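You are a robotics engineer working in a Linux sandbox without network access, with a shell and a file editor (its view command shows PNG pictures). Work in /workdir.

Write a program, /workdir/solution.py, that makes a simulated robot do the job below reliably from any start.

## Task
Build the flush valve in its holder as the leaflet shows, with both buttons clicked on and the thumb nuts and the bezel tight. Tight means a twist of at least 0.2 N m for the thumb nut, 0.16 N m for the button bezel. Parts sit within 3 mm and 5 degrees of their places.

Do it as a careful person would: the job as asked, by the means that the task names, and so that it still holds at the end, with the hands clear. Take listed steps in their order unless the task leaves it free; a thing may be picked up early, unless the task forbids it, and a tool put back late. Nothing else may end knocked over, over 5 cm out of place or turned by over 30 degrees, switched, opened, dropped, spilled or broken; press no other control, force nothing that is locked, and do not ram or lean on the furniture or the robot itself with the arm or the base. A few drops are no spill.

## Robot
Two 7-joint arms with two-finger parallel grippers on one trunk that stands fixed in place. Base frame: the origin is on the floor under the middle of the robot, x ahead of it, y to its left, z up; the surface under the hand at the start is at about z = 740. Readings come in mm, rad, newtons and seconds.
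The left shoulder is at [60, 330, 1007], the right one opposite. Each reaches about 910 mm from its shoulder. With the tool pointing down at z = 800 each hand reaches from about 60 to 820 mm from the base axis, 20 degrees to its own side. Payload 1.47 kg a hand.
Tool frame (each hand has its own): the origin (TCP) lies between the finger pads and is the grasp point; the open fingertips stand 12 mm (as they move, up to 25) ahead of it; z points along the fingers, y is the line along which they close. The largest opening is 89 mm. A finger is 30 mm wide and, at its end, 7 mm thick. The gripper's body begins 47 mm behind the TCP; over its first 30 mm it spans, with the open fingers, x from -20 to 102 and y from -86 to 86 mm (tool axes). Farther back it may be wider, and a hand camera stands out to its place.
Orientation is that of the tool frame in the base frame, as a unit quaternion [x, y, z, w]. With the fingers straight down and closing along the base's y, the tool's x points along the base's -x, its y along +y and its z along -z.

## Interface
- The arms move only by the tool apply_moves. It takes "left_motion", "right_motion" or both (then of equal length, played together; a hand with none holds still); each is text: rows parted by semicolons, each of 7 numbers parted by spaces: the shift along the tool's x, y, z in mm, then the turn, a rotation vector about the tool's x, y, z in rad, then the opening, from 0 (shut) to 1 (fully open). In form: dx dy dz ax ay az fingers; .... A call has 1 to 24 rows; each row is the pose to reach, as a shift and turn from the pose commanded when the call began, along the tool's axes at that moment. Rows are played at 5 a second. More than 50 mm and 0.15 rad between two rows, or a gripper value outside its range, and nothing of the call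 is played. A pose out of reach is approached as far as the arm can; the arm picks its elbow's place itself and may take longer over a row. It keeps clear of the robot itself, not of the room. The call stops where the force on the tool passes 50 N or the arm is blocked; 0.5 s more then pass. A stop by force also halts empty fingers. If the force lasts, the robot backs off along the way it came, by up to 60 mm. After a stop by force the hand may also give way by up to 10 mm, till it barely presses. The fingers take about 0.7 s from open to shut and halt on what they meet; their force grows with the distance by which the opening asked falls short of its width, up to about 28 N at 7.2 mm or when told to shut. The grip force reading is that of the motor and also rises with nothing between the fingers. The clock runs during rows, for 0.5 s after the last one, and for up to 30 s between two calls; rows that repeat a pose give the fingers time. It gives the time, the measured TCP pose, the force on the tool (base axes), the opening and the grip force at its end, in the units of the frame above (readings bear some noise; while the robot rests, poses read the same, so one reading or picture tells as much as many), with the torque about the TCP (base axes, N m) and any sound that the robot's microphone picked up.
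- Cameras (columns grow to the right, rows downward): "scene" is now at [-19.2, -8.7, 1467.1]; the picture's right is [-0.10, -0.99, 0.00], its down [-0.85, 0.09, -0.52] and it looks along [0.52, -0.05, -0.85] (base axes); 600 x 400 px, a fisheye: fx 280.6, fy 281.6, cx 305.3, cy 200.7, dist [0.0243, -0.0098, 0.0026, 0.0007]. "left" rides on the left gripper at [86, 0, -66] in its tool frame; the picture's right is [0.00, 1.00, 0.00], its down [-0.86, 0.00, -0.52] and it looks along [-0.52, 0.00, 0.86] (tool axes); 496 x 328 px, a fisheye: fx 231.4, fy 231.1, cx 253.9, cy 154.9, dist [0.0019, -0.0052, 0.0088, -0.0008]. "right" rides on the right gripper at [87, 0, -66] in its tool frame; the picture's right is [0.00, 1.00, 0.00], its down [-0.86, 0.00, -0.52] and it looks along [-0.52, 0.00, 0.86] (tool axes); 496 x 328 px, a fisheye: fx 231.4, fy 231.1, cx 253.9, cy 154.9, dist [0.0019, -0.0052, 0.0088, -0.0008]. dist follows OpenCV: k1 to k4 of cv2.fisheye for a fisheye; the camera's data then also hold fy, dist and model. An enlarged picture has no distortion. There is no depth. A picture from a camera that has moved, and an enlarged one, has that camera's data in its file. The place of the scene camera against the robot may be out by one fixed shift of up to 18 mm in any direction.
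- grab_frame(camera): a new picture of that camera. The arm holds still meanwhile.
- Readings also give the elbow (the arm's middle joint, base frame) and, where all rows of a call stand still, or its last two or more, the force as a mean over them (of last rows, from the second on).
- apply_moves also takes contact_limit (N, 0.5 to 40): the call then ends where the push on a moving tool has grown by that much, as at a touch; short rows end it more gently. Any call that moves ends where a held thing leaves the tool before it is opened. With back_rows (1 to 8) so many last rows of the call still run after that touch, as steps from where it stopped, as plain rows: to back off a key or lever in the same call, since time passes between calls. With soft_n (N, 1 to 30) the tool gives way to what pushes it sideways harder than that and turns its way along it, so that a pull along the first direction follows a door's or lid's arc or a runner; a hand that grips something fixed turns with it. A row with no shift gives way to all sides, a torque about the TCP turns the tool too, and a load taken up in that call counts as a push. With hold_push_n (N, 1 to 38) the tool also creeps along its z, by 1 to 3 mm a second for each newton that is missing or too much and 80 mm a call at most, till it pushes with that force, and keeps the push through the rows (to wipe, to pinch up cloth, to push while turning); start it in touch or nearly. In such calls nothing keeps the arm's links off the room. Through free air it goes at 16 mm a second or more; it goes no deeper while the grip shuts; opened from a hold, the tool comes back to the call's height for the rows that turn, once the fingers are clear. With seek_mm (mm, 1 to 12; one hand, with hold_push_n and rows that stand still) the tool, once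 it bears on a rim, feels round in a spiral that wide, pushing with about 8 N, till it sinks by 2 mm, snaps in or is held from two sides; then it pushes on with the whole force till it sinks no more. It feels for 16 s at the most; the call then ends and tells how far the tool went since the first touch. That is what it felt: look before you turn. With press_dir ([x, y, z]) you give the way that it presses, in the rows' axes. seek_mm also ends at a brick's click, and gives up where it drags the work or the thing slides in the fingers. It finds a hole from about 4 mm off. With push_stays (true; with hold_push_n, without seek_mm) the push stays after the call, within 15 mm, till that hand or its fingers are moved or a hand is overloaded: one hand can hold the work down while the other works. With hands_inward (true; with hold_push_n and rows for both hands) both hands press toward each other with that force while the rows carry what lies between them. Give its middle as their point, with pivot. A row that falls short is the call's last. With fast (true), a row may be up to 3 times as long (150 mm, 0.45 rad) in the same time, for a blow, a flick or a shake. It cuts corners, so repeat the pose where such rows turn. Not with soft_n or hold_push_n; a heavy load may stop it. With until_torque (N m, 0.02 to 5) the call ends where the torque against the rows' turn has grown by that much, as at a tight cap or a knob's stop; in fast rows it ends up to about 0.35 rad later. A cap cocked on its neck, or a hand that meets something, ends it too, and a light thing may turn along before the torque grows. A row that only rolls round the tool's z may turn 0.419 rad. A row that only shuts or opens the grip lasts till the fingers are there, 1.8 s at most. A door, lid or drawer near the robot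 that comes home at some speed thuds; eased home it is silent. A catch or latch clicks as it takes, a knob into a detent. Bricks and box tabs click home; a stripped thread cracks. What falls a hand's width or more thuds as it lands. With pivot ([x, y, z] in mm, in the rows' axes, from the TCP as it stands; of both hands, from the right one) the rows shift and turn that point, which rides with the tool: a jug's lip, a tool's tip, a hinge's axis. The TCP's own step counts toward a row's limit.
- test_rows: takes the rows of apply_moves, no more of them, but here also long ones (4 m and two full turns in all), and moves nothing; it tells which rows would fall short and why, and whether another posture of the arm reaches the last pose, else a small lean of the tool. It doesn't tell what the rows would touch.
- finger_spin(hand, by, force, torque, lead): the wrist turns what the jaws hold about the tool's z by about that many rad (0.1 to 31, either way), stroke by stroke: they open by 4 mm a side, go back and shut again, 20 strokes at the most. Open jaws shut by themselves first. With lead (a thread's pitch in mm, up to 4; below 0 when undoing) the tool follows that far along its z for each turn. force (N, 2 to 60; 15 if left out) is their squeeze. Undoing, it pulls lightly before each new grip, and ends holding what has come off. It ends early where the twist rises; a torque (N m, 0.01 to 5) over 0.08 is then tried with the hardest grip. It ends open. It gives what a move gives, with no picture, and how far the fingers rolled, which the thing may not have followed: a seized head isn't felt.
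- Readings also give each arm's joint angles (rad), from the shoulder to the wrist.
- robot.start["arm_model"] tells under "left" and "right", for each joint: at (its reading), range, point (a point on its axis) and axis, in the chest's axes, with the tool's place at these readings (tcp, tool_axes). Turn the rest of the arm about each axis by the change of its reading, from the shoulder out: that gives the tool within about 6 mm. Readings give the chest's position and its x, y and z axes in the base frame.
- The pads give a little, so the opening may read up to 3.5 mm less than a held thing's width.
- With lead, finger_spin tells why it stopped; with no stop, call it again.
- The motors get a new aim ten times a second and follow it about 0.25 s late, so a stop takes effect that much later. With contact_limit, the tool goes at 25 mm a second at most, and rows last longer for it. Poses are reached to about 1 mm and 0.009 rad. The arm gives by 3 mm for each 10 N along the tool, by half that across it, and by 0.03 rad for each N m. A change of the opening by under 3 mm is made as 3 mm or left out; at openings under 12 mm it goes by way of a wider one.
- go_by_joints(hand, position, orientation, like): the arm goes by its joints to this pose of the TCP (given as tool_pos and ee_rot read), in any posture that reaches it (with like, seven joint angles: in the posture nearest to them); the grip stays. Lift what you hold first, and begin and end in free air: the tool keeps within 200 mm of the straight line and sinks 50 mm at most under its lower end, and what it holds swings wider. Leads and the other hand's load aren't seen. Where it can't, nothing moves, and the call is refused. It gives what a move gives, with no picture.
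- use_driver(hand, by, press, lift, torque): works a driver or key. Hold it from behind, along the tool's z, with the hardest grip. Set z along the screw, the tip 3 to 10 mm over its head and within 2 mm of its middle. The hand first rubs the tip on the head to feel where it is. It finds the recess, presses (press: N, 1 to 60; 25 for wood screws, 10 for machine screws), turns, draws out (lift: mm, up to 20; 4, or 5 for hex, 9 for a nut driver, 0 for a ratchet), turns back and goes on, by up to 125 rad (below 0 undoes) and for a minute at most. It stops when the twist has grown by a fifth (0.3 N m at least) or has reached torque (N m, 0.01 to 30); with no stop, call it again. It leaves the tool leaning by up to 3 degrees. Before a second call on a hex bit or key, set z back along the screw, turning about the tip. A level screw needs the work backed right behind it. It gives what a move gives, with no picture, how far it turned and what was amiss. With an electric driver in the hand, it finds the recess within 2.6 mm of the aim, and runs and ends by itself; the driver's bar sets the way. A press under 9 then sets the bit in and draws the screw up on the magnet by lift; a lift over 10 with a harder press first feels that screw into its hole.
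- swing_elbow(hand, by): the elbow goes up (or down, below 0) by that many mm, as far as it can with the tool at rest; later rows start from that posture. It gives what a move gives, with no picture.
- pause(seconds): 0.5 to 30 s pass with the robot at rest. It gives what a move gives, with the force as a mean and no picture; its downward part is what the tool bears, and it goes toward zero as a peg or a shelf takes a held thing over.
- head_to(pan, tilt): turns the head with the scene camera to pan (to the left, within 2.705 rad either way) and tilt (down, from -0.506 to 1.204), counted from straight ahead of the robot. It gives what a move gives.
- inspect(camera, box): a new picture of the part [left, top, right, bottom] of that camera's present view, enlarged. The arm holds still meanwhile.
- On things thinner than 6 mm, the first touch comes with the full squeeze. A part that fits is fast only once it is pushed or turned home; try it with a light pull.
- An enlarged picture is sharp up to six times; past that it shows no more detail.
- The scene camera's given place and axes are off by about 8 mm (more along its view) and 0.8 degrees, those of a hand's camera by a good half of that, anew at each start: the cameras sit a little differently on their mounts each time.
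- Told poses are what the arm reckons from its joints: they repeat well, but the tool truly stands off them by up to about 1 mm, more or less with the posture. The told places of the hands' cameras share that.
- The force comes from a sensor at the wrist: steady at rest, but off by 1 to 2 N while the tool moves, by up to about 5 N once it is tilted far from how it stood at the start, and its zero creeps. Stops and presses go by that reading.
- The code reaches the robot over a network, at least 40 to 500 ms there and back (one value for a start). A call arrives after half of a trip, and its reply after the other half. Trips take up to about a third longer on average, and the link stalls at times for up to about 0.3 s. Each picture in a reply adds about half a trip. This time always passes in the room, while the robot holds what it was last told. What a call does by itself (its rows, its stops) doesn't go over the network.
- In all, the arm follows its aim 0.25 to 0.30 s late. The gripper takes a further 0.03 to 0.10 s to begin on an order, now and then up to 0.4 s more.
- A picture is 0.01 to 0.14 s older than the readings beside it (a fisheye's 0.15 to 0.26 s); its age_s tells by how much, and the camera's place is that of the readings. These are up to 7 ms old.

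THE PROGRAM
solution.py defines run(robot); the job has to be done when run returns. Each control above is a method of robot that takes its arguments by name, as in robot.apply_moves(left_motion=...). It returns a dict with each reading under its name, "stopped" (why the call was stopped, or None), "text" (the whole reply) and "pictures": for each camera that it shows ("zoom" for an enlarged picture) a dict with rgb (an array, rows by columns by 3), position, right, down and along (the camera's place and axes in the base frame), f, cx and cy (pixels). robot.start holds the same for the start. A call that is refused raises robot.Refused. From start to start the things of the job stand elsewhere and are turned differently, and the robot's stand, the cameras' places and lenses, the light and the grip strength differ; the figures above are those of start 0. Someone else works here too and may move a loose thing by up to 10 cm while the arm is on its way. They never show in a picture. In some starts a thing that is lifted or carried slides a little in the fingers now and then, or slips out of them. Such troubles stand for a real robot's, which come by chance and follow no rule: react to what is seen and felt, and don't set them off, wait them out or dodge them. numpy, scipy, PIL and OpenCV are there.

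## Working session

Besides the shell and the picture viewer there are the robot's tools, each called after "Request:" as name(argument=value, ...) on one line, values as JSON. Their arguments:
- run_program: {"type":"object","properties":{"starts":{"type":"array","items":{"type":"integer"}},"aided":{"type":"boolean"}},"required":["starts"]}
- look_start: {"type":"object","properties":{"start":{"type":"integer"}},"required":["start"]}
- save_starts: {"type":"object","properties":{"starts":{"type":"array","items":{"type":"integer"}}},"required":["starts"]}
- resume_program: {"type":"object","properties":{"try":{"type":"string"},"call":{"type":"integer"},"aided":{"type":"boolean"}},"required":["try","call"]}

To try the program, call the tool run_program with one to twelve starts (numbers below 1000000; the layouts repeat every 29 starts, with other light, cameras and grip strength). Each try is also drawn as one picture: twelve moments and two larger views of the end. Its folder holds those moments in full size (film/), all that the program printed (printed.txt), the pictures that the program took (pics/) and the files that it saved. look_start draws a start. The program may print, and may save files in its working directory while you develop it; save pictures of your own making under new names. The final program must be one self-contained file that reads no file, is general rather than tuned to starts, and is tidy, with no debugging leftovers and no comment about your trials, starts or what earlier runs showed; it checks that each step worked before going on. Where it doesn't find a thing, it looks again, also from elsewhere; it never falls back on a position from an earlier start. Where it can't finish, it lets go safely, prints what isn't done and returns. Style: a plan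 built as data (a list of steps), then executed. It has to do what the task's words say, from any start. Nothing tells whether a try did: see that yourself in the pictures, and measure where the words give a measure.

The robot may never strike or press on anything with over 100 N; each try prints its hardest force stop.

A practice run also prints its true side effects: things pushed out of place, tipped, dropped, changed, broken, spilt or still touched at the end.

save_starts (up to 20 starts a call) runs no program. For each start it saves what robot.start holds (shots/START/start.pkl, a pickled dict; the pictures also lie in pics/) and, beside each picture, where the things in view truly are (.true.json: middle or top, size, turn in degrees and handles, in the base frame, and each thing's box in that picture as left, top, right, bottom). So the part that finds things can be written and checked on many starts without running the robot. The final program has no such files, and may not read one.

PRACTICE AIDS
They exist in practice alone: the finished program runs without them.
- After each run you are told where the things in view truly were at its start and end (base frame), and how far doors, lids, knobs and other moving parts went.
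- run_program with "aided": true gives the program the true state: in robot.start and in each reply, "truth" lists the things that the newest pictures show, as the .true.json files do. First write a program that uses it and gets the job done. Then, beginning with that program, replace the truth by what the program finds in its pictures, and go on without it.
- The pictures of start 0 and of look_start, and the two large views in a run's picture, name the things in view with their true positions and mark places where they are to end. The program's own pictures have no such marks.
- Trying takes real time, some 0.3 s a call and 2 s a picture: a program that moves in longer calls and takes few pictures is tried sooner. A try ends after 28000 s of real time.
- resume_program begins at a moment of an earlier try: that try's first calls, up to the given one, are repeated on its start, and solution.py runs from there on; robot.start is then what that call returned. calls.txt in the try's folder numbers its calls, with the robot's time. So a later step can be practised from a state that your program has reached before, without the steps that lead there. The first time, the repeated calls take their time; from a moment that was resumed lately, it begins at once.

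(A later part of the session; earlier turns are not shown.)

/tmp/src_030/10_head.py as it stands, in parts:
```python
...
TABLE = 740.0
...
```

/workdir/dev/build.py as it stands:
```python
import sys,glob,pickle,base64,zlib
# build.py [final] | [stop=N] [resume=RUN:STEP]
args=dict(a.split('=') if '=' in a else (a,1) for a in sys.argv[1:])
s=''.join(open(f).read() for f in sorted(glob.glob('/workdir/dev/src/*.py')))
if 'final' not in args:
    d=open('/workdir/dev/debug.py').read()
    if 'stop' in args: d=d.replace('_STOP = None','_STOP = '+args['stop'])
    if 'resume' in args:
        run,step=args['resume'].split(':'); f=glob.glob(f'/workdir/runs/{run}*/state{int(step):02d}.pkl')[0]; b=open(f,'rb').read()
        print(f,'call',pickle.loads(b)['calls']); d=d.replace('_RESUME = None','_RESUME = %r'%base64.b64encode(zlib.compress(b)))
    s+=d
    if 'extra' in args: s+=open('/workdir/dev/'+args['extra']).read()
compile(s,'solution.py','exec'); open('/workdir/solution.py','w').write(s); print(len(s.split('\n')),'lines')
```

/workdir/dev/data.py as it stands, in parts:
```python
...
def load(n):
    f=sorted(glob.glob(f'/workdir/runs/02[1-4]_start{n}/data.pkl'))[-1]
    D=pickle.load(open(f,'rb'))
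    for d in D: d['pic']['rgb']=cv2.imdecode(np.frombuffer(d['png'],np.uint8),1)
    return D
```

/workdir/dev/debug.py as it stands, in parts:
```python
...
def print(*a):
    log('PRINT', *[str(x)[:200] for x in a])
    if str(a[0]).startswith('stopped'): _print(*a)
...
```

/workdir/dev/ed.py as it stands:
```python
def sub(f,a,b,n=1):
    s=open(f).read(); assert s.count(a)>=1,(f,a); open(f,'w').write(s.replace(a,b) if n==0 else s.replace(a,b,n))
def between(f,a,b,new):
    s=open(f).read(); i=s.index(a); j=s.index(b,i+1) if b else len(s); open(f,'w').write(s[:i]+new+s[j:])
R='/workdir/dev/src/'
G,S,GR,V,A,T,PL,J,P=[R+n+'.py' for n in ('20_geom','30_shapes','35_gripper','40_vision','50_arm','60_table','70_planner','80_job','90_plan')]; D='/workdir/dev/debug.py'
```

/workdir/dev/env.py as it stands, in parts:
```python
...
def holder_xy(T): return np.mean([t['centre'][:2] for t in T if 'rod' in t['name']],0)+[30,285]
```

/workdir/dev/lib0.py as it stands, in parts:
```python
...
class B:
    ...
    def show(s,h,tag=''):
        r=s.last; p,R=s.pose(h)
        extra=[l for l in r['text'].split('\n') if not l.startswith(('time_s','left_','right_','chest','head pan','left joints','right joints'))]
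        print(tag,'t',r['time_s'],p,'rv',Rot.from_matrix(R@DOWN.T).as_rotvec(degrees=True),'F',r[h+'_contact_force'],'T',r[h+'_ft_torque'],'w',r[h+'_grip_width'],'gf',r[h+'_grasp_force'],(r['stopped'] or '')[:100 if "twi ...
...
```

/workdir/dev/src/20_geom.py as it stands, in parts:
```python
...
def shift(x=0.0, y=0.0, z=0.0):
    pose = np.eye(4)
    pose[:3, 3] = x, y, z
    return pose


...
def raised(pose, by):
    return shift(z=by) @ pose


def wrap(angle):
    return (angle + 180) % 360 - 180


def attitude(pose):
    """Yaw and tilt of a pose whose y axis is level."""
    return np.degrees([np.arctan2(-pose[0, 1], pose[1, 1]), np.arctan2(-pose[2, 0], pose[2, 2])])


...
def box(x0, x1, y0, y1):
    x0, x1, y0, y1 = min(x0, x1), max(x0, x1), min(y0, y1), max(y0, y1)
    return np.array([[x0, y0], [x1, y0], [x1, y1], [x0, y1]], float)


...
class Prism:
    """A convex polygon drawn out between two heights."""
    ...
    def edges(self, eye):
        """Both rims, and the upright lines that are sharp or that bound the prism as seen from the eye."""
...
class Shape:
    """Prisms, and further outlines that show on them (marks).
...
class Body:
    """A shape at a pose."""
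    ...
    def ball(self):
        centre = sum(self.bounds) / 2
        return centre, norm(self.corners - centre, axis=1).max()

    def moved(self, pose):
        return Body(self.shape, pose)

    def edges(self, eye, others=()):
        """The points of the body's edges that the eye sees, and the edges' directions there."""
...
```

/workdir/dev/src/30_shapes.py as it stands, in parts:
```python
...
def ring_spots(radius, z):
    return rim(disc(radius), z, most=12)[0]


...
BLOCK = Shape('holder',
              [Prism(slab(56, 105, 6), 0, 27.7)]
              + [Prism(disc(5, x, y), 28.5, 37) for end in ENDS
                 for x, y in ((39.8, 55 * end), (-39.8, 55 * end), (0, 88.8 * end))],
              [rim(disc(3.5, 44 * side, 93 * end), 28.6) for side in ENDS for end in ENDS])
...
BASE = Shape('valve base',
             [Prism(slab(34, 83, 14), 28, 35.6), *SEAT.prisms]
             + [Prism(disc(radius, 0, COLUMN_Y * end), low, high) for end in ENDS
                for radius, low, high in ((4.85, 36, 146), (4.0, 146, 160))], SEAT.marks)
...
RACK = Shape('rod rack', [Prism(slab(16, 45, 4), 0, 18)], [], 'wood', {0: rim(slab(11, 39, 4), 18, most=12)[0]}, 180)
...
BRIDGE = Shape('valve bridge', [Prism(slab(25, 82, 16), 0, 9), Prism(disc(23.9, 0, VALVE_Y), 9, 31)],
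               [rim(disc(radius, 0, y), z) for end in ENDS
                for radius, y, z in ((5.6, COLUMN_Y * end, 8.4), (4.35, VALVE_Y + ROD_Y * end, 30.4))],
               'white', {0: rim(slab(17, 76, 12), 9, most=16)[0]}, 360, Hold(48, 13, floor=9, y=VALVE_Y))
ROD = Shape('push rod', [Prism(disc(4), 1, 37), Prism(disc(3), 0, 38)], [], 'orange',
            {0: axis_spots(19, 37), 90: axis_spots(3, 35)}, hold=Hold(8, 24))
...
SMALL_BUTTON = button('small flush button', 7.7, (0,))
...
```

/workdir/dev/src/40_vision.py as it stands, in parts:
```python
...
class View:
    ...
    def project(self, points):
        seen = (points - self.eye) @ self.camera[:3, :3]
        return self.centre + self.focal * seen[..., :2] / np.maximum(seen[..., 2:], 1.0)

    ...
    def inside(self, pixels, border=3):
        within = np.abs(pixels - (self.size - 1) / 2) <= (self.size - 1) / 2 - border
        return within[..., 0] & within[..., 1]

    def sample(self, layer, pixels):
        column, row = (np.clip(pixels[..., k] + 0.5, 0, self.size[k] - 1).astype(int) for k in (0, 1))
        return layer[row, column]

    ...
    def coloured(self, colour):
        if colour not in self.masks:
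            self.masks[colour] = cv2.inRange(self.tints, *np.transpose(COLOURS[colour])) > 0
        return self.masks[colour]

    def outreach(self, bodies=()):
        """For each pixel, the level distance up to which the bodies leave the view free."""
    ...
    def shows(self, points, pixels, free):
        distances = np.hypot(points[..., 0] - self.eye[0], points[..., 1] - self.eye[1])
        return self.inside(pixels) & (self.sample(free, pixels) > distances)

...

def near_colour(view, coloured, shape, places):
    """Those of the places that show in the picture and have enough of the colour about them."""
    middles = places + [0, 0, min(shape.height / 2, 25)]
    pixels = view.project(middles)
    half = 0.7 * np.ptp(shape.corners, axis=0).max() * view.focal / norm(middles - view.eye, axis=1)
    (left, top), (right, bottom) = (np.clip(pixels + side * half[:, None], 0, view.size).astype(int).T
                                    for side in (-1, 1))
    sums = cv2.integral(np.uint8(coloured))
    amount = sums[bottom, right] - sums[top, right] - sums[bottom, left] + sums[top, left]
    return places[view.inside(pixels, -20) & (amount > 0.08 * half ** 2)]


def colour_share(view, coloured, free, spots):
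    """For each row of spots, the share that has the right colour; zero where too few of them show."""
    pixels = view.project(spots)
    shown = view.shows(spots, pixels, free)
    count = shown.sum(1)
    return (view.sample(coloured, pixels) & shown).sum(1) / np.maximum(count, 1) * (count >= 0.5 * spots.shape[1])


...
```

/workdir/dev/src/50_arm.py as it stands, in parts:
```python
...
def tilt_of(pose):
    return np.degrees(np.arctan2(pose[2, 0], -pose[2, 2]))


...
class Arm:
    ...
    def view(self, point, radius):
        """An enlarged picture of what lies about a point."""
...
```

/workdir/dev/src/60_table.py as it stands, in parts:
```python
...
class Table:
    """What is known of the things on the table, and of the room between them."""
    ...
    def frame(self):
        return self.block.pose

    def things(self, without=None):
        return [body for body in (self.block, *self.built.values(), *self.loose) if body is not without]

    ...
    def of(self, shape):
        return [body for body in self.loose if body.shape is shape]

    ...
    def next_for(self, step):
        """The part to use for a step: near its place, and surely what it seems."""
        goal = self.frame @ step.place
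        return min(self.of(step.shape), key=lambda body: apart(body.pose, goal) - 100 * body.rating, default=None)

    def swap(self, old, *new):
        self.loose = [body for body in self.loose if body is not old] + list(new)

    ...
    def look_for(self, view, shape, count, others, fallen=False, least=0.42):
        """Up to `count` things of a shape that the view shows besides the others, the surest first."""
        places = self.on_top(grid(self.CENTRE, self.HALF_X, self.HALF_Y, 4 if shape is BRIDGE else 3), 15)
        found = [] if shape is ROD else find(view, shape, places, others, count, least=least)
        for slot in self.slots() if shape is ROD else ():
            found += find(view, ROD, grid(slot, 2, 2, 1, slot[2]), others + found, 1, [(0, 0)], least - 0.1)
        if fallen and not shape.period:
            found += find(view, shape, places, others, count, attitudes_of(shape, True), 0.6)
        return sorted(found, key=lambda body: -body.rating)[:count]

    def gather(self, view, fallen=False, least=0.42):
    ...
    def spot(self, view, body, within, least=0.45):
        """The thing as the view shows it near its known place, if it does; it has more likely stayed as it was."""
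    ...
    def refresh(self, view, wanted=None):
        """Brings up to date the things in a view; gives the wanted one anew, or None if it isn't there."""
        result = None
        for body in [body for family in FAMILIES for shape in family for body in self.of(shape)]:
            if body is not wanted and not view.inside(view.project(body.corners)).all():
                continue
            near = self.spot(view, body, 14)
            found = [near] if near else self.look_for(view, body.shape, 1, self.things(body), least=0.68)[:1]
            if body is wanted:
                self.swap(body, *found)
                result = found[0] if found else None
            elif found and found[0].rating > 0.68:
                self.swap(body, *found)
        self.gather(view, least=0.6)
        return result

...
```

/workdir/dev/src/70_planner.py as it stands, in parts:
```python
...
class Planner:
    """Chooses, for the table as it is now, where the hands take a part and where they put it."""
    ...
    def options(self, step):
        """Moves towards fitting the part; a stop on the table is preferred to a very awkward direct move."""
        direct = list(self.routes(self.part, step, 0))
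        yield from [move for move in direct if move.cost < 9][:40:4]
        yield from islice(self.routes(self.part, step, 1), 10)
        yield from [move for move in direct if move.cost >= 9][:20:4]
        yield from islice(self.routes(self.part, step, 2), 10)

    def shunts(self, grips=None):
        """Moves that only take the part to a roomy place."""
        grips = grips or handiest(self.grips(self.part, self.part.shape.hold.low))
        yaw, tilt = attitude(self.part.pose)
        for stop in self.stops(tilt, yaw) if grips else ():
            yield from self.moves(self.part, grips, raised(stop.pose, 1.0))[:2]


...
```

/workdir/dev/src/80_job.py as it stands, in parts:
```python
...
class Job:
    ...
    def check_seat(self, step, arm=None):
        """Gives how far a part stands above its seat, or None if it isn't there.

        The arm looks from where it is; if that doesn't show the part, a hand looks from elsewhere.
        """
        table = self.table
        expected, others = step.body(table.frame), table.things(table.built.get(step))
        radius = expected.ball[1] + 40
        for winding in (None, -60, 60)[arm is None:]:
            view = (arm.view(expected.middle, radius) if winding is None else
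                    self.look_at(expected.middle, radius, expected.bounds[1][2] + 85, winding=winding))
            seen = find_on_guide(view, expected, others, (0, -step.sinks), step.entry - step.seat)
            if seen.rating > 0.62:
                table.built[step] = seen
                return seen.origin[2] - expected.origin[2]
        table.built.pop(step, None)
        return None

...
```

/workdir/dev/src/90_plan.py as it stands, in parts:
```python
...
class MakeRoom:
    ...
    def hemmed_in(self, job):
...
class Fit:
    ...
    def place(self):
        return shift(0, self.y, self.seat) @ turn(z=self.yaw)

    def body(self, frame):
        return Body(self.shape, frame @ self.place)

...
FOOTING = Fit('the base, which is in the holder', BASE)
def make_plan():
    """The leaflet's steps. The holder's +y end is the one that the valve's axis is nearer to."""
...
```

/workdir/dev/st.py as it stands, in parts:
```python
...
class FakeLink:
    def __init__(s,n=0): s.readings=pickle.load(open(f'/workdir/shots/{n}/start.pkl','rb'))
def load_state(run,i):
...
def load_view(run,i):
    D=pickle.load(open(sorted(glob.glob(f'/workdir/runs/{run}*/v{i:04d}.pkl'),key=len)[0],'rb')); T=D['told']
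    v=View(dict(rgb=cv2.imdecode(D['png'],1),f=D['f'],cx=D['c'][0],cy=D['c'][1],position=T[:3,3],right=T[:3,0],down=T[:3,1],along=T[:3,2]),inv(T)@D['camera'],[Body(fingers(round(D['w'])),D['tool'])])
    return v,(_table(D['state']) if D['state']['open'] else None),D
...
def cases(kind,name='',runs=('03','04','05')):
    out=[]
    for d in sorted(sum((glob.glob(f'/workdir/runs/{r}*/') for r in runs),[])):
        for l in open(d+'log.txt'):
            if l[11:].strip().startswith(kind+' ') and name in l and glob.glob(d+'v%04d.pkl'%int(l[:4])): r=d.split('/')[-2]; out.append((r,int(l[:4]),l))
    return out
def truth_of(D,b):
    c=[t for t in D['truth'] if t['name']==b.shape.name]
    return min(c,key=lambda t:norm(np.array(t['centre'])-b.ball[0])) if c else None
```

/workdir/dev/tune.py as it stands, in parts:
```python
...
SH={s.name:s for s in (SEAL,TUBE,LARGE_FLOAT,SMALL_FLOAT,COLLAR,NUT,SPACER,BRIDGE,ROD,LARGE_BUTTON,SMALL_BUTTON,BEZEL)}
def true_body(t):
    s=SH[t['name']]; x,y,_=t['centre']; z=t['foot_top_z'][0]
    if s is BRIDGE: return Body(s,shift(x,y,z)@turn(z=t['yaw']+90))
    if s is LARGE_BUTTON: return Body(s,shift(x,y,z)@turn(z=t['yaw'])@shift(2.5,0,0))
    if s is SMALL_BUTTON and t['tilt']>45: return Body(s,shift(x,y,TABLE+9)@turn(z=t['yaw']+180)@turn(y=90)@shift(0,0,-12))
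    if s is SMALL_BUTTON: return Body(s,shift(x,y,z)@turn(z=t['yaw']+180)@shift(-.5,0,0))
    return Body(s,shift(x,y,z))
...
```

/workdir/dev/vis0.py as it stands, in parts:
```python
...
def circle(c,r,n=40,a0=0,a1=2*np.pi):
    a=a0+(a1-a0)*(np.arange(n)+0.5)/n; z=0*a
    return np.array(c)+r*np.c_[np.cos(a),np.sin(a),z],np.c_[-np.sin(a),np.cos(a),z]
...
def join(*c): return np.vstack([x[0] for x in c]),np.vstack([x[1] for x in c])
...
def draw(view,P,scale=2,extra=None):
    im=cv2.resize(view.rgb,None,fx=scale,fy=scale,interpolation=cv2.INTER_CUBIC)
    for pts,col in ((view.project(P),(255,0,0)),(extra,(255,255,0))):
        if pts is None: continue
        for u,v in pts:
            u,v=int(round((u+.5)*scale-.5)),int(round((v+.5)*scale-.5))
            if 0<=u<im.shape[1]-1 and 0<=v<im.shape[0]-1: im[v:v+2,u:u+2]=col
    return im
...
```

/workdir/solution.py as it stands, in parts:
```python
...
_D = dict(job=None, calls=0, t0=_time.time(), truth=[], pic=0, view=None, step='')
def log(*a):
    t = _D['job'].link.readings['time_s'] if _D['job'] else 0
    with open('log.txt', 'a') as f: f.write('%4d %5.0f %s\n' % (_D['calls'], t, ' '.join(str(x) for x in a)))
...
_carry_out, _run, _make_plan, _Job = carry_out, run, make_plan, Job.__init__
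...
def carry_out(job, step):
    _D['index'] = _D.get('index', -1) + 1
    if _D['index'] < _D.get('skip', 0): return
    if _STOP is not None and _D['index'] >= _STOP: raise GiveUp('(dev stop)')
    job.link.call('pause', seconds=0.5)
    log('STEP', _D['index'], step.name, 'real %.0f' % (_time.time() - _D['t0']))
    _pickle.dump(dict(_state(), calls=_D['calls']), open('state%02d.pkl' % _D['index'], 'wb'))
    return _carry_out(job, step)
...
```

```bash
cd /workdir; python - <<'E'
exec(open('/workdir/dev/ed.py').read())
sub(J,"if seen.rating > 0.62:","if seen.rating > (0.68 if step.shape.colour == 'chrome' else 0.5):")
E
cat > /tmp/s1.py <<'E'
exec(open('/workdir/dev/st.py').read())
from collections import defaultdict
def yaw_true(s,t): return t['yaw']+(90 if s is BRIDGE else 180 if s is SMALL_BUTTON else 0)
R=defaultdict(list); t0=time.time()
for kind,within,least in (('refresh',14,.45),('spot',5,.35)):
  for run,n,l in cases(kind):
    v,t,D=load_view(run,n)
    for b in t.loose:
        if b.shape is RACK or not v.inside(v.project(b.corners)).all() or (kind=='refresh' and b.shape.colour!='chrome' and b.shape is not ROD): continue
        tr=truth_of(D,b)
        if not tr: continue
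        s=t.spot(v,b,within,least); moved=norm(b.ball[0]-tr['centre'])
        if s is None:
            if moved<12: print('MISS',run,n,kind,b.shape.name,round(moved))
            continue
        e=norm((s.ball[0]-tr['centre'])[:2]); ye=abs(wrap(attitude(s.pose)[0]-yaw_true(s.shape,tr))) if s.shape.period else 0
        R[kind,s.shape.name].append((e,ye,s.rating))
        if e>(6 if s.shape.period else 2.5) or ye>8 or abs(abs(attitude(s.pose)[1])-tr['tilt'])>20: print('BAD',run,n,kind,s.shape.name,'e%.1f yaw%.0f r%.2f'%(e,ye,s.rating),attitude(s.pose),tr['tilt'],'prior',attitude(b.pose))
for k,a in R.items(): a=np.array(a); print(k,len(a),np.median(a,0).round(2),a[:,2].min().round(2))
print(time.time()-t0)
E
python /tmp/s1.py
```

```text
MISS 030_start1 463 refresh push rod 1
BAD 030_start1 590 refresh push rod e0.5 yaw0 r0.55 [1.24 0.  ] 90 prior [ 1.24 -0.  ]
BAD 030_start1 607 refresh push rod e11.4 yaw0 r0.78 [-0. -0.] 90 prior [-0.  0.]
BAD 030_start1 624 refresh push rod e1.0 yaw0 r0.75 [-0. -0.] 90 prior [-0.  0.]
BAD 030_start1 641 refresh push rod e11.6 yaw0 r0.74 [-0. -0.] 90 prior [-0.  0.]
BAD 030_start1 658 refresh push rod e0.8 yaw0 r0.79 [-0. -0.] 90 prior [-0.  0.]
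MISS 030_start13 160 refresh large flush button 0
MISS 030_start13 195 refresh small flush button 2
BAD 030_start13 231 refresh small flush button e455.4 yaw113 r0.59 [-179.47   -0.  ] 90 prior [89.11 90.  ]
BAD 030_start13 241 refresh small flush button e465.1 yaw177 r0.66 [117.17  90.  ] 90 prior [89.11 90.  ]
BAD 030_start13 354 refresh small flush button e497.5 yaw156 r0.51 [90.46 90.  ] 90 prior [-56.57  90.  ]
BAD 030_start13 722 refresh small flush button e0.7 yaw89 r0.83 [60.11 90.  ] 90 prior [60. 90.]
BAD 030_start3 729 refresh push rod e0.2 yaw0 r0.61 [14.75  0.  ] 90 prior [14.75 -0.  ]
BAD 030_start3 743 refresh push rod e13.8 yaw0 r0.55 [14.75  0.  ] 90 prior [14.75  0.  ]
BAD 030_start3 760 refresh push rod e13.3 yaw0 r0.66 [0. 0.] 90 prior [-0.  0.]
BAD 030_start3 777 refresh push rod e13.6 yaw0 r0.64 [0. 0.] 90 prior [ 0. -0.]
BAD 030_start3 794 refresh push rod e12.8 yaw0 r0.66 [0. 0.] 90 prior [0. 0.]
BAD 030_start4 194 refresh large flush button e7.2 yaw9 r0.93 [-115.77    0.  ] 0 prior [-107.01    0.  ]
MISS 030_start4 582 refresh small flush button 2
BAD 030_start4 618 refresh large flush button e15.6 yaw163 r0.68 [90.36 90.  ] 0 prior [-105.69    0.  ]
BAD 030_start4 623 refresh large flush button e14.6 yaw163 r0.60 [90.21 90.  ] 0 prior [90.4 90. ]
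BAD 030_start9 358 refresh small flush button e3.5 yaw179 r0.66 [-169.69   90.  ] 90 prior [-169.58   90.  ]
BAD 030_start1 595 spot push rod e9.1 yaw0 r0.83 [ 1.24 -0.  ] 90 prior [1.24 0.  ]
BAD 030_start1 599 spot push rod e14.2 yaw0 r0.73 [-0.  0.] 90 prior [-0. -0.]
BAD 030_start1 612 spot push rod e6.2 yaw0 r0.85 [ 0. -0.] 90 prior [ 0. -0.]
BAD 030_start1 616 spot push rod e8.8 yaw0 r0.51 [-0.  0.] 90 prior [-0.  0.]
BAD 030_start1 629 spot push rod e6.6 yaw0 r0.76 [-0. -0.] 90 prior [-0. -0.]
BAD 030_start1 633 spot push rod e13.9 yaw0 r0.62 [-0.  0.] 90 prior [-0.  0.]
BAD 030_start1 646 spot push rod e6.8 yaw0 r0.73 [-0. -0.] 90 prior [-0. -0.]
BAD 030_start1 650 spot push rod e14.0 yaw0 r0.69 [-0.  0.] 90 prior [-0.  0.]
BAD 030_start1 663 spot push rod e6.5 yaw0 r0.73 [-0. -0.] 90 prior [ 0. -0.]
BAD 030_start1 667 spot push rod e13.9 yaw0 r0.76 [0. 0.] 90 prior [0. 0.]
BAD 030_start13 359 spot small flush button e488.3 yaw28 r0.44 [-93.55  90.  ] 90 prior [-56.57  90.  ]
BAD 030_start13 363 spot small flush button e489.9 yaw23 r0.53 [-89.16  90.  ] 90 prior [-56.57  90.  ]
BAD 030_start13 728 spot small flush button e0.8 yaw88 r0.90 [59.2 90. ] 90 prior [60.12 90.  ]
BAD 030_start13 732 spot small flush button e0.6 yaw88 r0.95 [59.29 90.  ] 90 prior [58.93 90.  ]
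MISS 030_start3 97 spot float collar 1
MISS 030_start3 97 spot thumb nut 1
MISS 030_start3 373 spot thumb nut 1
MISS 030_start3 377 spot thumb nut 1
MISS 030_start3 438 spot thumb nut 2
MISS 030_start3 442 spot thumb nut 2
MISS 030_start3 489 spot thumb nut 1
MISS 030_start3 493 spot thumb nut 1
BAD 030_start3 734 spot push rod e9.7 yaw0 r0.56 [14.75  0.  ] 90 prior [14.75  0.  ]
BAD 030_start3 738 spot push rod e14.8 yaw0 r0.46 [14.75  0.  ] 90 prior [14.75  0.  ]
BAD 030_start3 748 spot push rod e9.7 yaw0 r0.54 [0. 0.] 90 prior [-0.  0.]
BAD 030_start3 752 spot push rod e14.8 yaw0 r0.43 [0. 0.] 90 prior [ 0. -0.]
BAD 030_start3 765 spot push rod e9.5 yaw0 r0.57 [0. 0.] 90 prior [0. 0.]
BAD 030_start3 769 spot push rod e14.8 yaw0 r0.43 [-0.  0.] 90 prior [0. 0.]
BAD 030_start3 782 spot push rod e9.7 yaw0 r0.53 [0. 0.] 90 prior [-0.  0.]
BAD 030_start3 786 spot push rod e14.9 yaw0 r0.40 [0. 0.] 90 prior [0. 0.]
BAD 030_start3 799 spot push rod e6.9 yaw0 r0.56 [0. 0.] 90 prior [0. 0.]
BAD 030_start3 803 spot push rod e13.5 yaw0 r0.41 [0. 0.] 90 prior [0. 0.]
MISS 030_start4 357 spot small flush button 7
MISS 030_start4 357 spot push rod 0
MISS 030_start4 357 spot push rod 6
MISS 030_start4 361 spot small flush button 7
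MISS 030_start4 361 spot button bezel 2
MISS 030_start4 361 spot push rod 0
MISS 030_start4 361 spot push rod 6
BAD 030_start4 394 spot thumb nut e2.8 yaw0 r0.91 [0. 0.] 0 prior [0. 0.]
BAD 030_start4 398 spot thumb nut e3.0 yaw0 r0.92 [ 0. -0.] 0 prior [0. 0.]
MISS 030_start9 122 spot large float 4
BAD 030_start9 122 spot thumb nut e3.2 yaw0 r1.00 [ 0. -0.] 0 prior [0. 0.]
('refresh', 'button bezel') 18 [1.25 0.   0.85] 0.7
('refresh', 'push rod') 55 [0.83 0.   0.8 ] 0.55
('refresh', 'large flush button') 31 [3.72 1.06 0.75] 0.53
('refresh', 'small flush button') 20 [1.26 0.27 0.84] 0.51
('spot', 'valve seal') 14 [0.64 0.   0.98] 0.88
('spot', 'large float') 14 [0.56 0.   1.  ] 0.95
('spot', 'overflow tube') 12 [0.68 0.   0.9 ] 0.84
('spot', 'float collar') 29 [0.63 0.   1.  ] 0.92
('spot', 'small float') 10 [0.49 0.   1.  ] 0.97
('spot', 'column spacer') 34 [0.52 0.   0.87] 0.79
('spot', 'thumb nut') 23 [0.71 0.   0.98] 0.86
('spot', 'valve bridge') 8 [0.65 0.46 0.91] 0.85
('spot', 'push rod') 43 [1.   0.   0.89] 0.4
('spot', 'large flush button') 13 [1.2  0.95 0.99] 0.82
('spot', 'small flush button') 8 [ 1.18 11.94  0.92] 0.44
('spot', 'button bezel') 7 [0.97 0.   0.89] 0.55
35.40483593940735
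```

```bash
cd /workdir; cat > /tmp/s2.py <<'E'
exec(open('/workdir/dev/st.py').read())
ims=[]
for run,n in (('030_start13',195),('030_start13',231),('030_start13',354),('030_start9',358),('030_start4',582)):
    v,t,D=load_view(run,n); b=t.of(SMALL_BUTTON)[0]; print(b.middle)
    im=draw(v,[b],2); c=v.project(b.middle)*2; cv2.circle(im,(int(c[0]),int(c[1])),70,(255,255,0),3); ims.append(im)
show(ims,size=380,cols=3)
E
python /tmp/s2.py; grep -h "small flush" runs/030_start13/log.txt | head -5 | cut -c1-200
```

```text
[ 721.4  -213.81  749.  ]
[366.19  57.63 749.  ]
[367.95 125.11 749.  ]
[869.42 -80.6  749.  ]
[ 525.91 -410.64  749.  ]
 692  1192   refresh small flush button [ 715.9 -202.3  749. ] rot[ 51.2  79.1 -51.2] r0.94 truth [720.0, -213.0, 749.0] y114.0 t90 z740.0
 697  1198   spot small flush button [ 715.4 -201.8  749. ] rot[ 51.4  79.  -51.4] r1.00
 701  1201   spot small flush button [ 715.3 -201.5  749. ] rot[ 51.4  78.9 -51.4] r1.00
 710  1217   held small flush button [431.2 -32.9 800.4] rot[-46.2  80.   46.4] r0.97 d [ 1.1  1.3 -0.9 -0.2  1.2  0.7] truth [437.0, -22.0, 800.0] y123.0 t90 z791.0
 722  1236   refresh small flush button [428.2 -31.5 749. ] rot[-46.8  80.9  46.8] r0.80 truth [435.0, -21.0, 749.0] y151.0 t90 z738.0
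```

View /tmp/t.png

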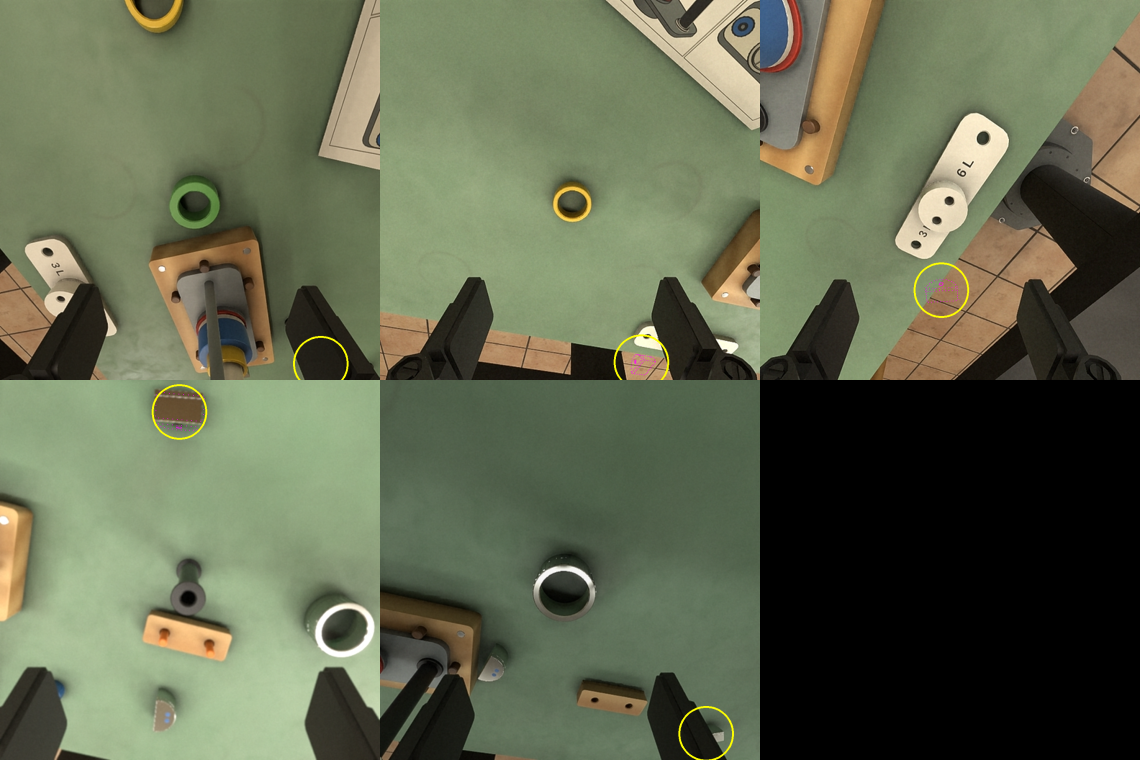

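```bash
cd /workdir; python - <<'E'
exec(open('/workdir/dev/ed.py').read())
sub(T,'''        return sorted(found, key=lambda body: -body.rating)[:count]
''','''        found = [body for body in found if shape.colour != 'chrome' or on_bare_top(view, body, others)]
        return sorted(found, key=lambda body: -body.rating)[:count]
''')
sub(T,'''            if body is not wanted and not view.inside(view.project(body.corners)).all():
                continue
''','''            if body is not wanted and not in_plain_view(view, body, self.things(body)):
                continue
''')
sub(V,'''def near_colour(''','''def in_plain_view(view, body, others):
    return (view.inside(view.project(body.corners)).all()
            and len(body.edges(view.eye, [*view.screens, *others])[0]) > 0.8 * len(body.edges(view.eye)[0]))


def on_bare_top(view, body, others):
    """Whether the table top shows all about a thing, as it doesn't about look-alikes on the floor or the leaflet."""
    about = ring_spots(body.ball[1] + 4, TABLE) + [*body.ball[0][:2], 0]
    return colour_share(view, view.coloured('table'), view.outreach([*others, body]), about[None])[0] > 0.65


def near_colour(''')
E
cat /tmp/t7.py | head -30; cat > /tmp/s3.py <<'E'
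exec(open('/workdir/dev/st.py').read())
R=[]
for run,n,l in cases('refresh'):
    v,t,D=load_view(run,n)
    for b in t.loose:
        o=t.things(b)
        if b.shape.colour=='chrome' and in_plain_view(v,b,o):
            about = ring_spots(b.ball[1] + 4, TABLE) + [*b.ball[0][:2], 0]; tr=truth_of(D,b)
            s=colour_share(v, v.coloured('table'), v.outreach([*o, b]), about[None])[0]; R.append(s)
            if s<0.85: print(run,n,b.shape.name,round(s,2),tr and round(norm(b.middle-tr['centre'])), v.sample(v.tints,v.project(about)).mean(0))
print(len(R))
E
python /tmp/s3.py
```

```text
exec(open("/tmp/t6.py").read().split("\nif __name__")[0])
ims=[]
for n,d,T,v,H in hover_views():
    if n==9 and d['tag'] in('column spacer','push rod'):
        tb=table_of(n,H); B=[true_body(t) for t in T if t['name']==d['tag']]
        b=min(B,key=lambda b:norm(v.project(b.middle)-v.size/2)); f=fit(v,b,(6,6,0,0,0,0),tb.things()[:2]+tb.of(RACK))
        sp=v.project(carry(f.pose,b.shape.rests[0]))
        print(d['tag'],d['cam'],b.origin,f.origin,'sup %.2f'%v.support(f,tb.of(RACK)),'est',[x.origin for x in tb.of(b.shape)],'tint',np.median(v.sample(v.tints,sp),0),v.sample(v.coloured(b.shape.colour),sp).mean())
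        ims.append(draw(v,[f]))
show(ims,size=330)
030_start13 231 small flush button 0.29 445 [ 0.22 -0.1   0.17]
030_start13 241 small flush button 0.29 445 [ 0.21 -0.09  0.15]
030_start13 354 small flush button 0.62 488 [ 0.19 -0.11 -0.01]
030_start13 579 large flush button 0.83 3 [ 0.07 -0.08 -0.33]
030_start4 281 large flush button 0.83 9 [ 0.19 -0.13 -0.06]
030_start4 352 large flush button 0.0 3 [ 0.18 -0.1  -0.19]
030_start4 446 large flush button 0.0 1 [ 0.15 -0.1  -0.16]
030_start4 582 large flush button 0.83 12 [ 0.17 -0.11 -0.11]
030_start4 613 large flush button 0.83 16 [ 0.18 -0.09  0.05]
030_start4 623 large flush button 0.83 16 [ 0.19 -0.09  0.01]
65
```

```bash
cd /workdir; python - <<'E'
exec(open('/workdir/dev/ed.py').read())
sub(V,'''    return colour_share(view, view.coloured('table'), view.outreach([*others, body]), about[None])[0] > 0.65
''','''    pixels = view.project(about)
    shown = view.shows(about, pixels, view.outreach([*others, body]))
    return (shown & ~view.sample(view.coloured('table'), pixels)).sum() < 3
''')
E
cat /tmp/t5.py | head -50; cat dev/data.py
```

```text
exec(open('/workdir/dev/tune.py').read().split("if __name__")[0])
NEED={SEAL:1,TUBE:1,LARGE_FLOAT:1,SMALL_FLOAT:1,COLLAR:2,NUT:2,SPACER:2,BRIDGE:1,ROD:2,LARGE_BUTTON:1,SMALL_BUTTON:1,BEZEL:1,RACK:1}
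def report(tb,T):
    B=[true_body(t) for t in T if t['name'] in SH]; out=[]
    for b in tb.loose:
        if b.shape is RACK: continue
        t=min([x for x in B if x.shape is b.shape],key=lambda x:norm(x.middle-b.middle)); e=norm(t.middle-b.middle)
        a=norm(untwist(inv(t.pose)@b.pose)[3:]) if b.shape.period else abs(attitude(b.pose)[1])
        if e>10 or a>8 or b.rating<.55: out.append('%s e%.0f a%.0f r%.2f'%(b.shape.name,e,a,b.rating))
    return out,[s.name for f in FAMILIES for s in f if tb.missing(s)]
if __name__=='__main__':
  for n in map(int,sys.argv[1:]) if sys.argv[1:] else STARTS:
    D=load(n); T=all_truth(D); C=holder_xy(T); t0=time.time()
    v=View(mosaic([d['pic'] for d in D if d['tag']=='tile']))
    H=find(v,HOLDER,grid((580,0),330,400,5),least=0.2)[0]; t1=time.time()
    Ht=Body(HOLDER,cal[n,'right' if n==5 else 'left'][1])
    E,_=calibrate([v],Ht,np.zeros(6),(12,12,15,.9,.9,.9))
    tb=Table(dict(NEED)); tb.block=Body(BLOCK,Ht.pose); tb.built={0:Body(BASE,Ht.pose)}
    tb.chart(v,95); tb.gather(v); tb.gather(v); tb.chart(v,50)
    print(n,'%.1f %.1fs'%(t1-t0,time.time()-t1),untwist(E),*report(tb,T),'back',int(min(c.bounds[0][0] for c in tb.clutter)-C[0]))
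    pickle.dump([(b.shape.name,b.pose) for b in tb.loose]+[('open',tb.open)],open(f'/tmp/survey{n}.pkl','wb'))
    im=draw(v,tb.things(),others=tb.things())
    for c in tb.clutter: cv2.polylines(im,[np.int32(v.project(c.corners[:4]))],True,(255,255,0),2)
    for u in v.project(tb.cells[~tb.open.ravel()]): cv2.circle(im,tuple(np.int32(u)),1,(0,0,255),-1)
  show([im],size=1300)
import pickle,glob,cv2,numpy as np
def load(n):
    f=sorted(glob.glob(f'/workdir/runs/02[1-4]_start{n}/data.pkl'))[-1]
    D=pickle.load(open(f,'rb'))
    for d in D: d['pic']['rgb']=cv2.imdecode(np.frombuffer(d['png'],np.uint8),1)
    return D
```

```bash
cd /workdir; cp /tmp/t5.py dev/t_survey.py; cp /tmp/cal.pkl dev/cal.pkl; cat > dev/t_plan.py <<'E'
# offline planner check on the true layouts (with make room)
exec(open('/workdir/dev/tune.py').read().split("if __name__")[0])
from layouts import things
class FakeLink:
    def __init__(s,n): s.readings=pickle.load(open(f'/workdir/shots/{n}/start.pkl','rb'))
class FJ: pass
def setup(n):
    T=things(n); Bs=[t['centre'][:2] for t in T if 'base' in t['name']]; C=np.array(Bs[0]) if Bs else holder_xy(T); L=FakeLink(n); arms=[Arm(L,'left'),Arm(L,'right')]
    plan=make_plan(); tb=Table(Counter([RACK]+[s.shape for s in plan if isinstance(s,Fit)]))
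    H=shift(*C,TABLE); tb.block=Body(BLOCK,H); tb.built[FOOTING]=Body(BASE,H)
    tb.loose=[true_body(t) for t in T if t['name'] in SH]+[Body(RACK,shift(*(C-[30,285]),TABLE))]
    c=tb.cells; tb.open=((c[:,0]>C[0]-225)&(c[:,0]<C[0]+400)&(abs(c[:,1]-C[1])<750)).reshape(151,-1)
    tb.clutter=[Body(Shape('c',[Prism(box(C[0]+255,C[0]+600,C[1]-20,C[1]+400),0,270)]),shift(z=TABLE))]
    return arms,plan,tb,C
def tag(m,part): return '%s%d'%(m.grip.arm.side[0].upper(),round(tilt_of(m.grip.tool)))+'x'*int(abs(m.grip.width-part.shape.hold.width)>.2)+('(%.0f)'%m.cost if m.cost>5 else '')
def first(f,arms,tb,part): return next(f(Planner(arms,tb,part)),None) or next(f(Planner(arms,tb,part,True)),None)
def solve(arms,tb,part,st):
    s=''
    for k in range(4):
        m=first(lambda P:P.options(st),arms,tb,part)
        if m is None: s+='NONE '+st.shape.name; break
        s+=tag(m,part)
        if m.final: break
        s+='>'; new=part.moved(raised(m.goal,-1)); tb.swap(part,new); part=new
    tb.swap(part); return s
if __name__=='__main__':
  for n in map(int,sys.argv[1:]) if sys.argv[1:] else range(20):
    arms,plan,tb,C=setup(n); out=[]; t0=time.time(); j=FJ(); j.arms=arms; j.table=tb
    for k in range(4):
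        for part in plan[1].hemmed_in(j):
            m=first(lambda P:P.shunts(),arms,tb,part); out.append('[room %s %s]'%(part.shape.name,m and tag(m,part)))
            if m: tb.swap(part,part.moved(raised(m.goal,-1))); break
        else: break
    for st in plan:
        if not isinstance(st,Fit): continue
        part=tb.next_for(st); out.append(solve(arms,tb,part,st) if part else '?'); tb.built[st]=Body(st.shape,tb.frame@st.place@shift(z=-st.sinks))
    print(n,C,' '.join(out),'%.0fs'%(time.time()-t0),flush=True)
E
(python dev/t_survey.py > /tmp/o1.txt 2>&1 &) ; python dev/t_plan.py; cat /tmp/o1.txt | cut -c1-220
```

```text
0 [595.  -5.] L0 L0 L0 R0 R15 L0 L0 R0 L0 R0 R0 R0 R0 R0 R0>L60(7)>R0 R0 8s
1 [595.  95.] L0 L15 L0 L0 L0 L0 L0 R0 L0 L0 R0 L0 L15(7) R0>L0 R60(8)>L0 L0 5s
2 [595.  -5.] L0 L15 L0 L15(6) L0 L0 R0 R0 R0 R0 R0 R0 R0 R0 R0>L60(7)>R0 R15 7s
3 [545. 145.] L0 L0 L0 R0 L0 L0 L0 R15 L0 L0 R0 L0 L0 R0x(6)>L0 R0>L60(7)>L0 L15 7s
4 [595.  45.] [room large flush button L0x(6)] L0 L0 L0 L0 R0 L0 R15 R0 R0 L0(5) R0 R0 R0 R0 R0>L60(7)>L0 R0 13s
5 [595.  95.] L0 L0 L0 L0 L0 L0 L0 R0 L0 L0 R30 L0 L15(7) L0 R60(7)>L0 L15 5s
6 [595.  -5.] L0 L0 L0 L0 L0 L0 L15 R0 L0 R0 R0 R0 R0 R0 R15x(12)>L60(7)>R0 R0 7s
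7 [645.  45.] L0 R15 L0 L15 L0 L0 L0 R0 L0 R15 R15 ? ? L0 R60(8)>L0 R15 3s
8 [595. 145.] L0 L0 L0 L0(6) L0 L0 L0 L0 L0 L0 L0 L0 L0 L0 L15>L60(10)>L0 R15 6s
9 [695. 145.] [room float collar L15] L0 L0 L0 L15(5) L15 L0 L15 R30 L0 L0 L15 ? ? L0 R45(7)>L60(8)>L0(5) R30(5) 5s
10 [595. -55.] L0 R0 L0 R15(6) L0 L0 R0 R0 R0 R0 R0 R0 R0 R0 R60(8)>L0 R0 5s
11 [595.  45.] L0 L0 R0 L0 L0 R0 L0 R15 L0 L30(7) R0 R0 R0 R15x(8)>R0 R0>L60(7)>L0 R15 8s
12 [595.  -5.] L0 R30 L0 R0 L0 L0 R0 R0 L0 R0 R0 R0 R0 R30>R0 R60(9)>L0 R0 5s
13 [595. -55.] L0 L0 L0 R15 R0 L0 R0 R15 L0 R0 R0 R0 R0 R-20(6)>R0 R0>L60(7)>R0 R0 8s
14 [545.  45.] R0 L0 L0 L0 L0 L0 R0 R0 L0 L60(11)>R0 L0 R0 R0 R0 L60(8)>R0 R0 8s
15 [545.  45.] L0 L0 L0 L0 R0 L0 R0 R0 R0 L0 R0 R0 ? R0 R0>L60(7)>R0 R0 8s
16 [595.  95.] L0 L0 L0 L0 L0 L0 R15 R0 L0 L0 R15 L0 L15(7) R0>L0 R0>L60(7)>L0 L30(6) 7s
17 [595.  -5.] L0 L15 L0 L0 L0 R-20(8)>L0 R0 R0 L0 R0 R0 R0 R0 R0 R0>L60(7)>R0 R0 9s
18 [445. 145.] L0 L0 L0 R0 L0 L0 L0 R0 L0 R0 L15 L0 R0 L0 L0>R60(9)>L0 R0 8s
19 [595. -55.] L0 R0 L0 L0 L0 L0 R0 R0 R0 L0 ? R0 R0 R0 R0x>L60(7)>R0 R0 7s
```

```bash
cd /workdir; sleep 20; cat /tmp/o1.txt | cut -c1-220; python - <<'E'
exec(open('/workdir/dev/ed.py').read())
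sub(D,"""    _D['index'] = _D.get('index', -1) + 1
    if _D['index'] < _D.get('skip', 0): return""","""    _D['index'] = _D.get('index', -1) + 1
    if _D['index'] < _D.get('skip', 0): return
    if isinstance(step, StandBack): log('STEP 99', step.name); return _carry_out(job, step)""")
E
python dev/build.py; python -m pyflakes solution.py 2>/dev/null | head
```

```text
2012 lines
```

```bash
cd /workdir; ps aux | grep t_survey | head -2; python -u dev/t_survey.py 2>&1 | cut -c1-220
```

```text
agent     2577  0.0  0.0   4320  2660 ?        S    21:47   0:00 grep t_survey
1 5.9 8.1s [ 5.04 -5.43 -7.96 -0.28  0.3  -0.01] [] [] back 110
2 3.9 11.3s [-6.17 -8.36 -7.48  0.19  0.52 -0.02] [] ['thumb nut', 'rod rack', 'push rod', 'column spacer', 'large flush button'] back 110
3 5.6 8.7s [ -2.17 -11.43   2.34  -0.11   0.12  -0.47] ['small flush button e2 a179 r0.77'] [] back 110
5 6.1 6.8s [ 2.63 -9.19 -8.   -0.95  0.2  -0.33] ['valve seal e1037 a0 r0.43'] ['float collar', 'small float', 'large float', 'overflow tube'] back 110
7 3.3 11.9s [ -3.73 -10.06 -12.93   0.74  -0.55   0.6 ] [] [] back 110
9 11.1 8.5s [-6.38 -2.8  14.05 -0.04  0.76  0.37] [] [] back 110
10 2.9 10.3s [ 11.08 -11.19 -17.42  -0.76  -0.33  -0.51] [] [] back 110
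12 4.8 9.8s [ -4.2   -9.2  -16.8   -0.82  -0.29   0.45] ['small flush button e1 a180 r0.72'] ['push rod'] back 140
13 3.1 12.1s [  0.7  -15.91  -9.36  -0.23   0.77   0.14] ['large flush button e330 a179 r0.50'] ['thumb nut', 'rod rack', 'push rod', 'button bezel'] back 110
16 3.8 8.5s [ 0.61 -8.22 -6.4   0.48 -0.51  0.35] [] [] back 110
17 4.4 9.9s [-6.02 -7.68  5.99  0.27  0.22 -0.76] [] [] back 250
18 2.9 11.5s [ -1.17 -11.33   3.39  -0.58  -0.95   0.27] ['large flush button e802 a127 r0.76'] ['valve bridge'] back 110
```

```bash
cd /workdir && ls && ls dev dev/src && wc -l dev/src/* && cat dev/build.py
```

```text
dev
pics
runs
shots
solution.py
start0
dev:
build.py
cal.pkl
data.py
debug.py
e1.py
e10.py
e11.py
e12.py
e13.py
e14.py
e15.py
e16.py
e2.py
e3.py
e4.py
e5.py
e6.py
e7.py
e8.py
e9.py
ed.py
env.py
layouts.py
lib0.py
lib1.py
pic.py
sm.py
src
st.py
t_plan.py
t_survey.py
tile.py
tune.py
vis0.py
x1.py
x2.py

dev/src:
10_head.py
20_geom.py
30_shapes.py
35_gripper.py
40_vision.py
50_arm.py
60_table.py
70_planner.py
80_job.py
90_plan.py
   27 dev/src/10_head.py
  270 dev/src/20_geom.py
   72 dev/src/30_shapes.py
   40 dev/src/35_gripper.py
  379 dev/src/40_vision.py
  204 dev/src/50_arm.py
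  131 dev/src/60_table.py
  196 dev/src/70_planner.py
  310 dev/src/80_job.py
  244 dev/src/90_plan.py
 1873 total
import sys,glob,pickle,base64,zlib
# build.py [final] | [stop=N] [resume=RUN:STEP]
args=dict(a.split('=') if '=' in a else (a,1) for a in sys.argv[1:])
s=''.join(open(f).read() for f in sorted(glob.glob('/workdir/dev/src/*.py')))
if 'final' not in args:
    d=open('/workdir/dev/debug.py').read()
    if 'stop' in args: d=d.replace('_STOP = None','_STOP = '+args['stop'])
    if 'resume' in args:
        run,step=args['resume'].split(':'); f=glob.glob(f'/workdir/runs/{run}*/state{int(step):02d}.pkl')[0]; b=open(f,'rb').read()
        print(f,'call',pickle.loads(b)['calls']); d=d.replace('_RESUME = None','_RESUME = %r'%base64.b64encode(zlib.compress(b)))
    s+=d
    if 'extra' in args: s+=open('/workdir/dev/'+args['extra']).read()
compile(s,'solution.py','exec'); open('/workdir/solution.py','w').write(s); print(len(s.split('\n')),'lines')
```

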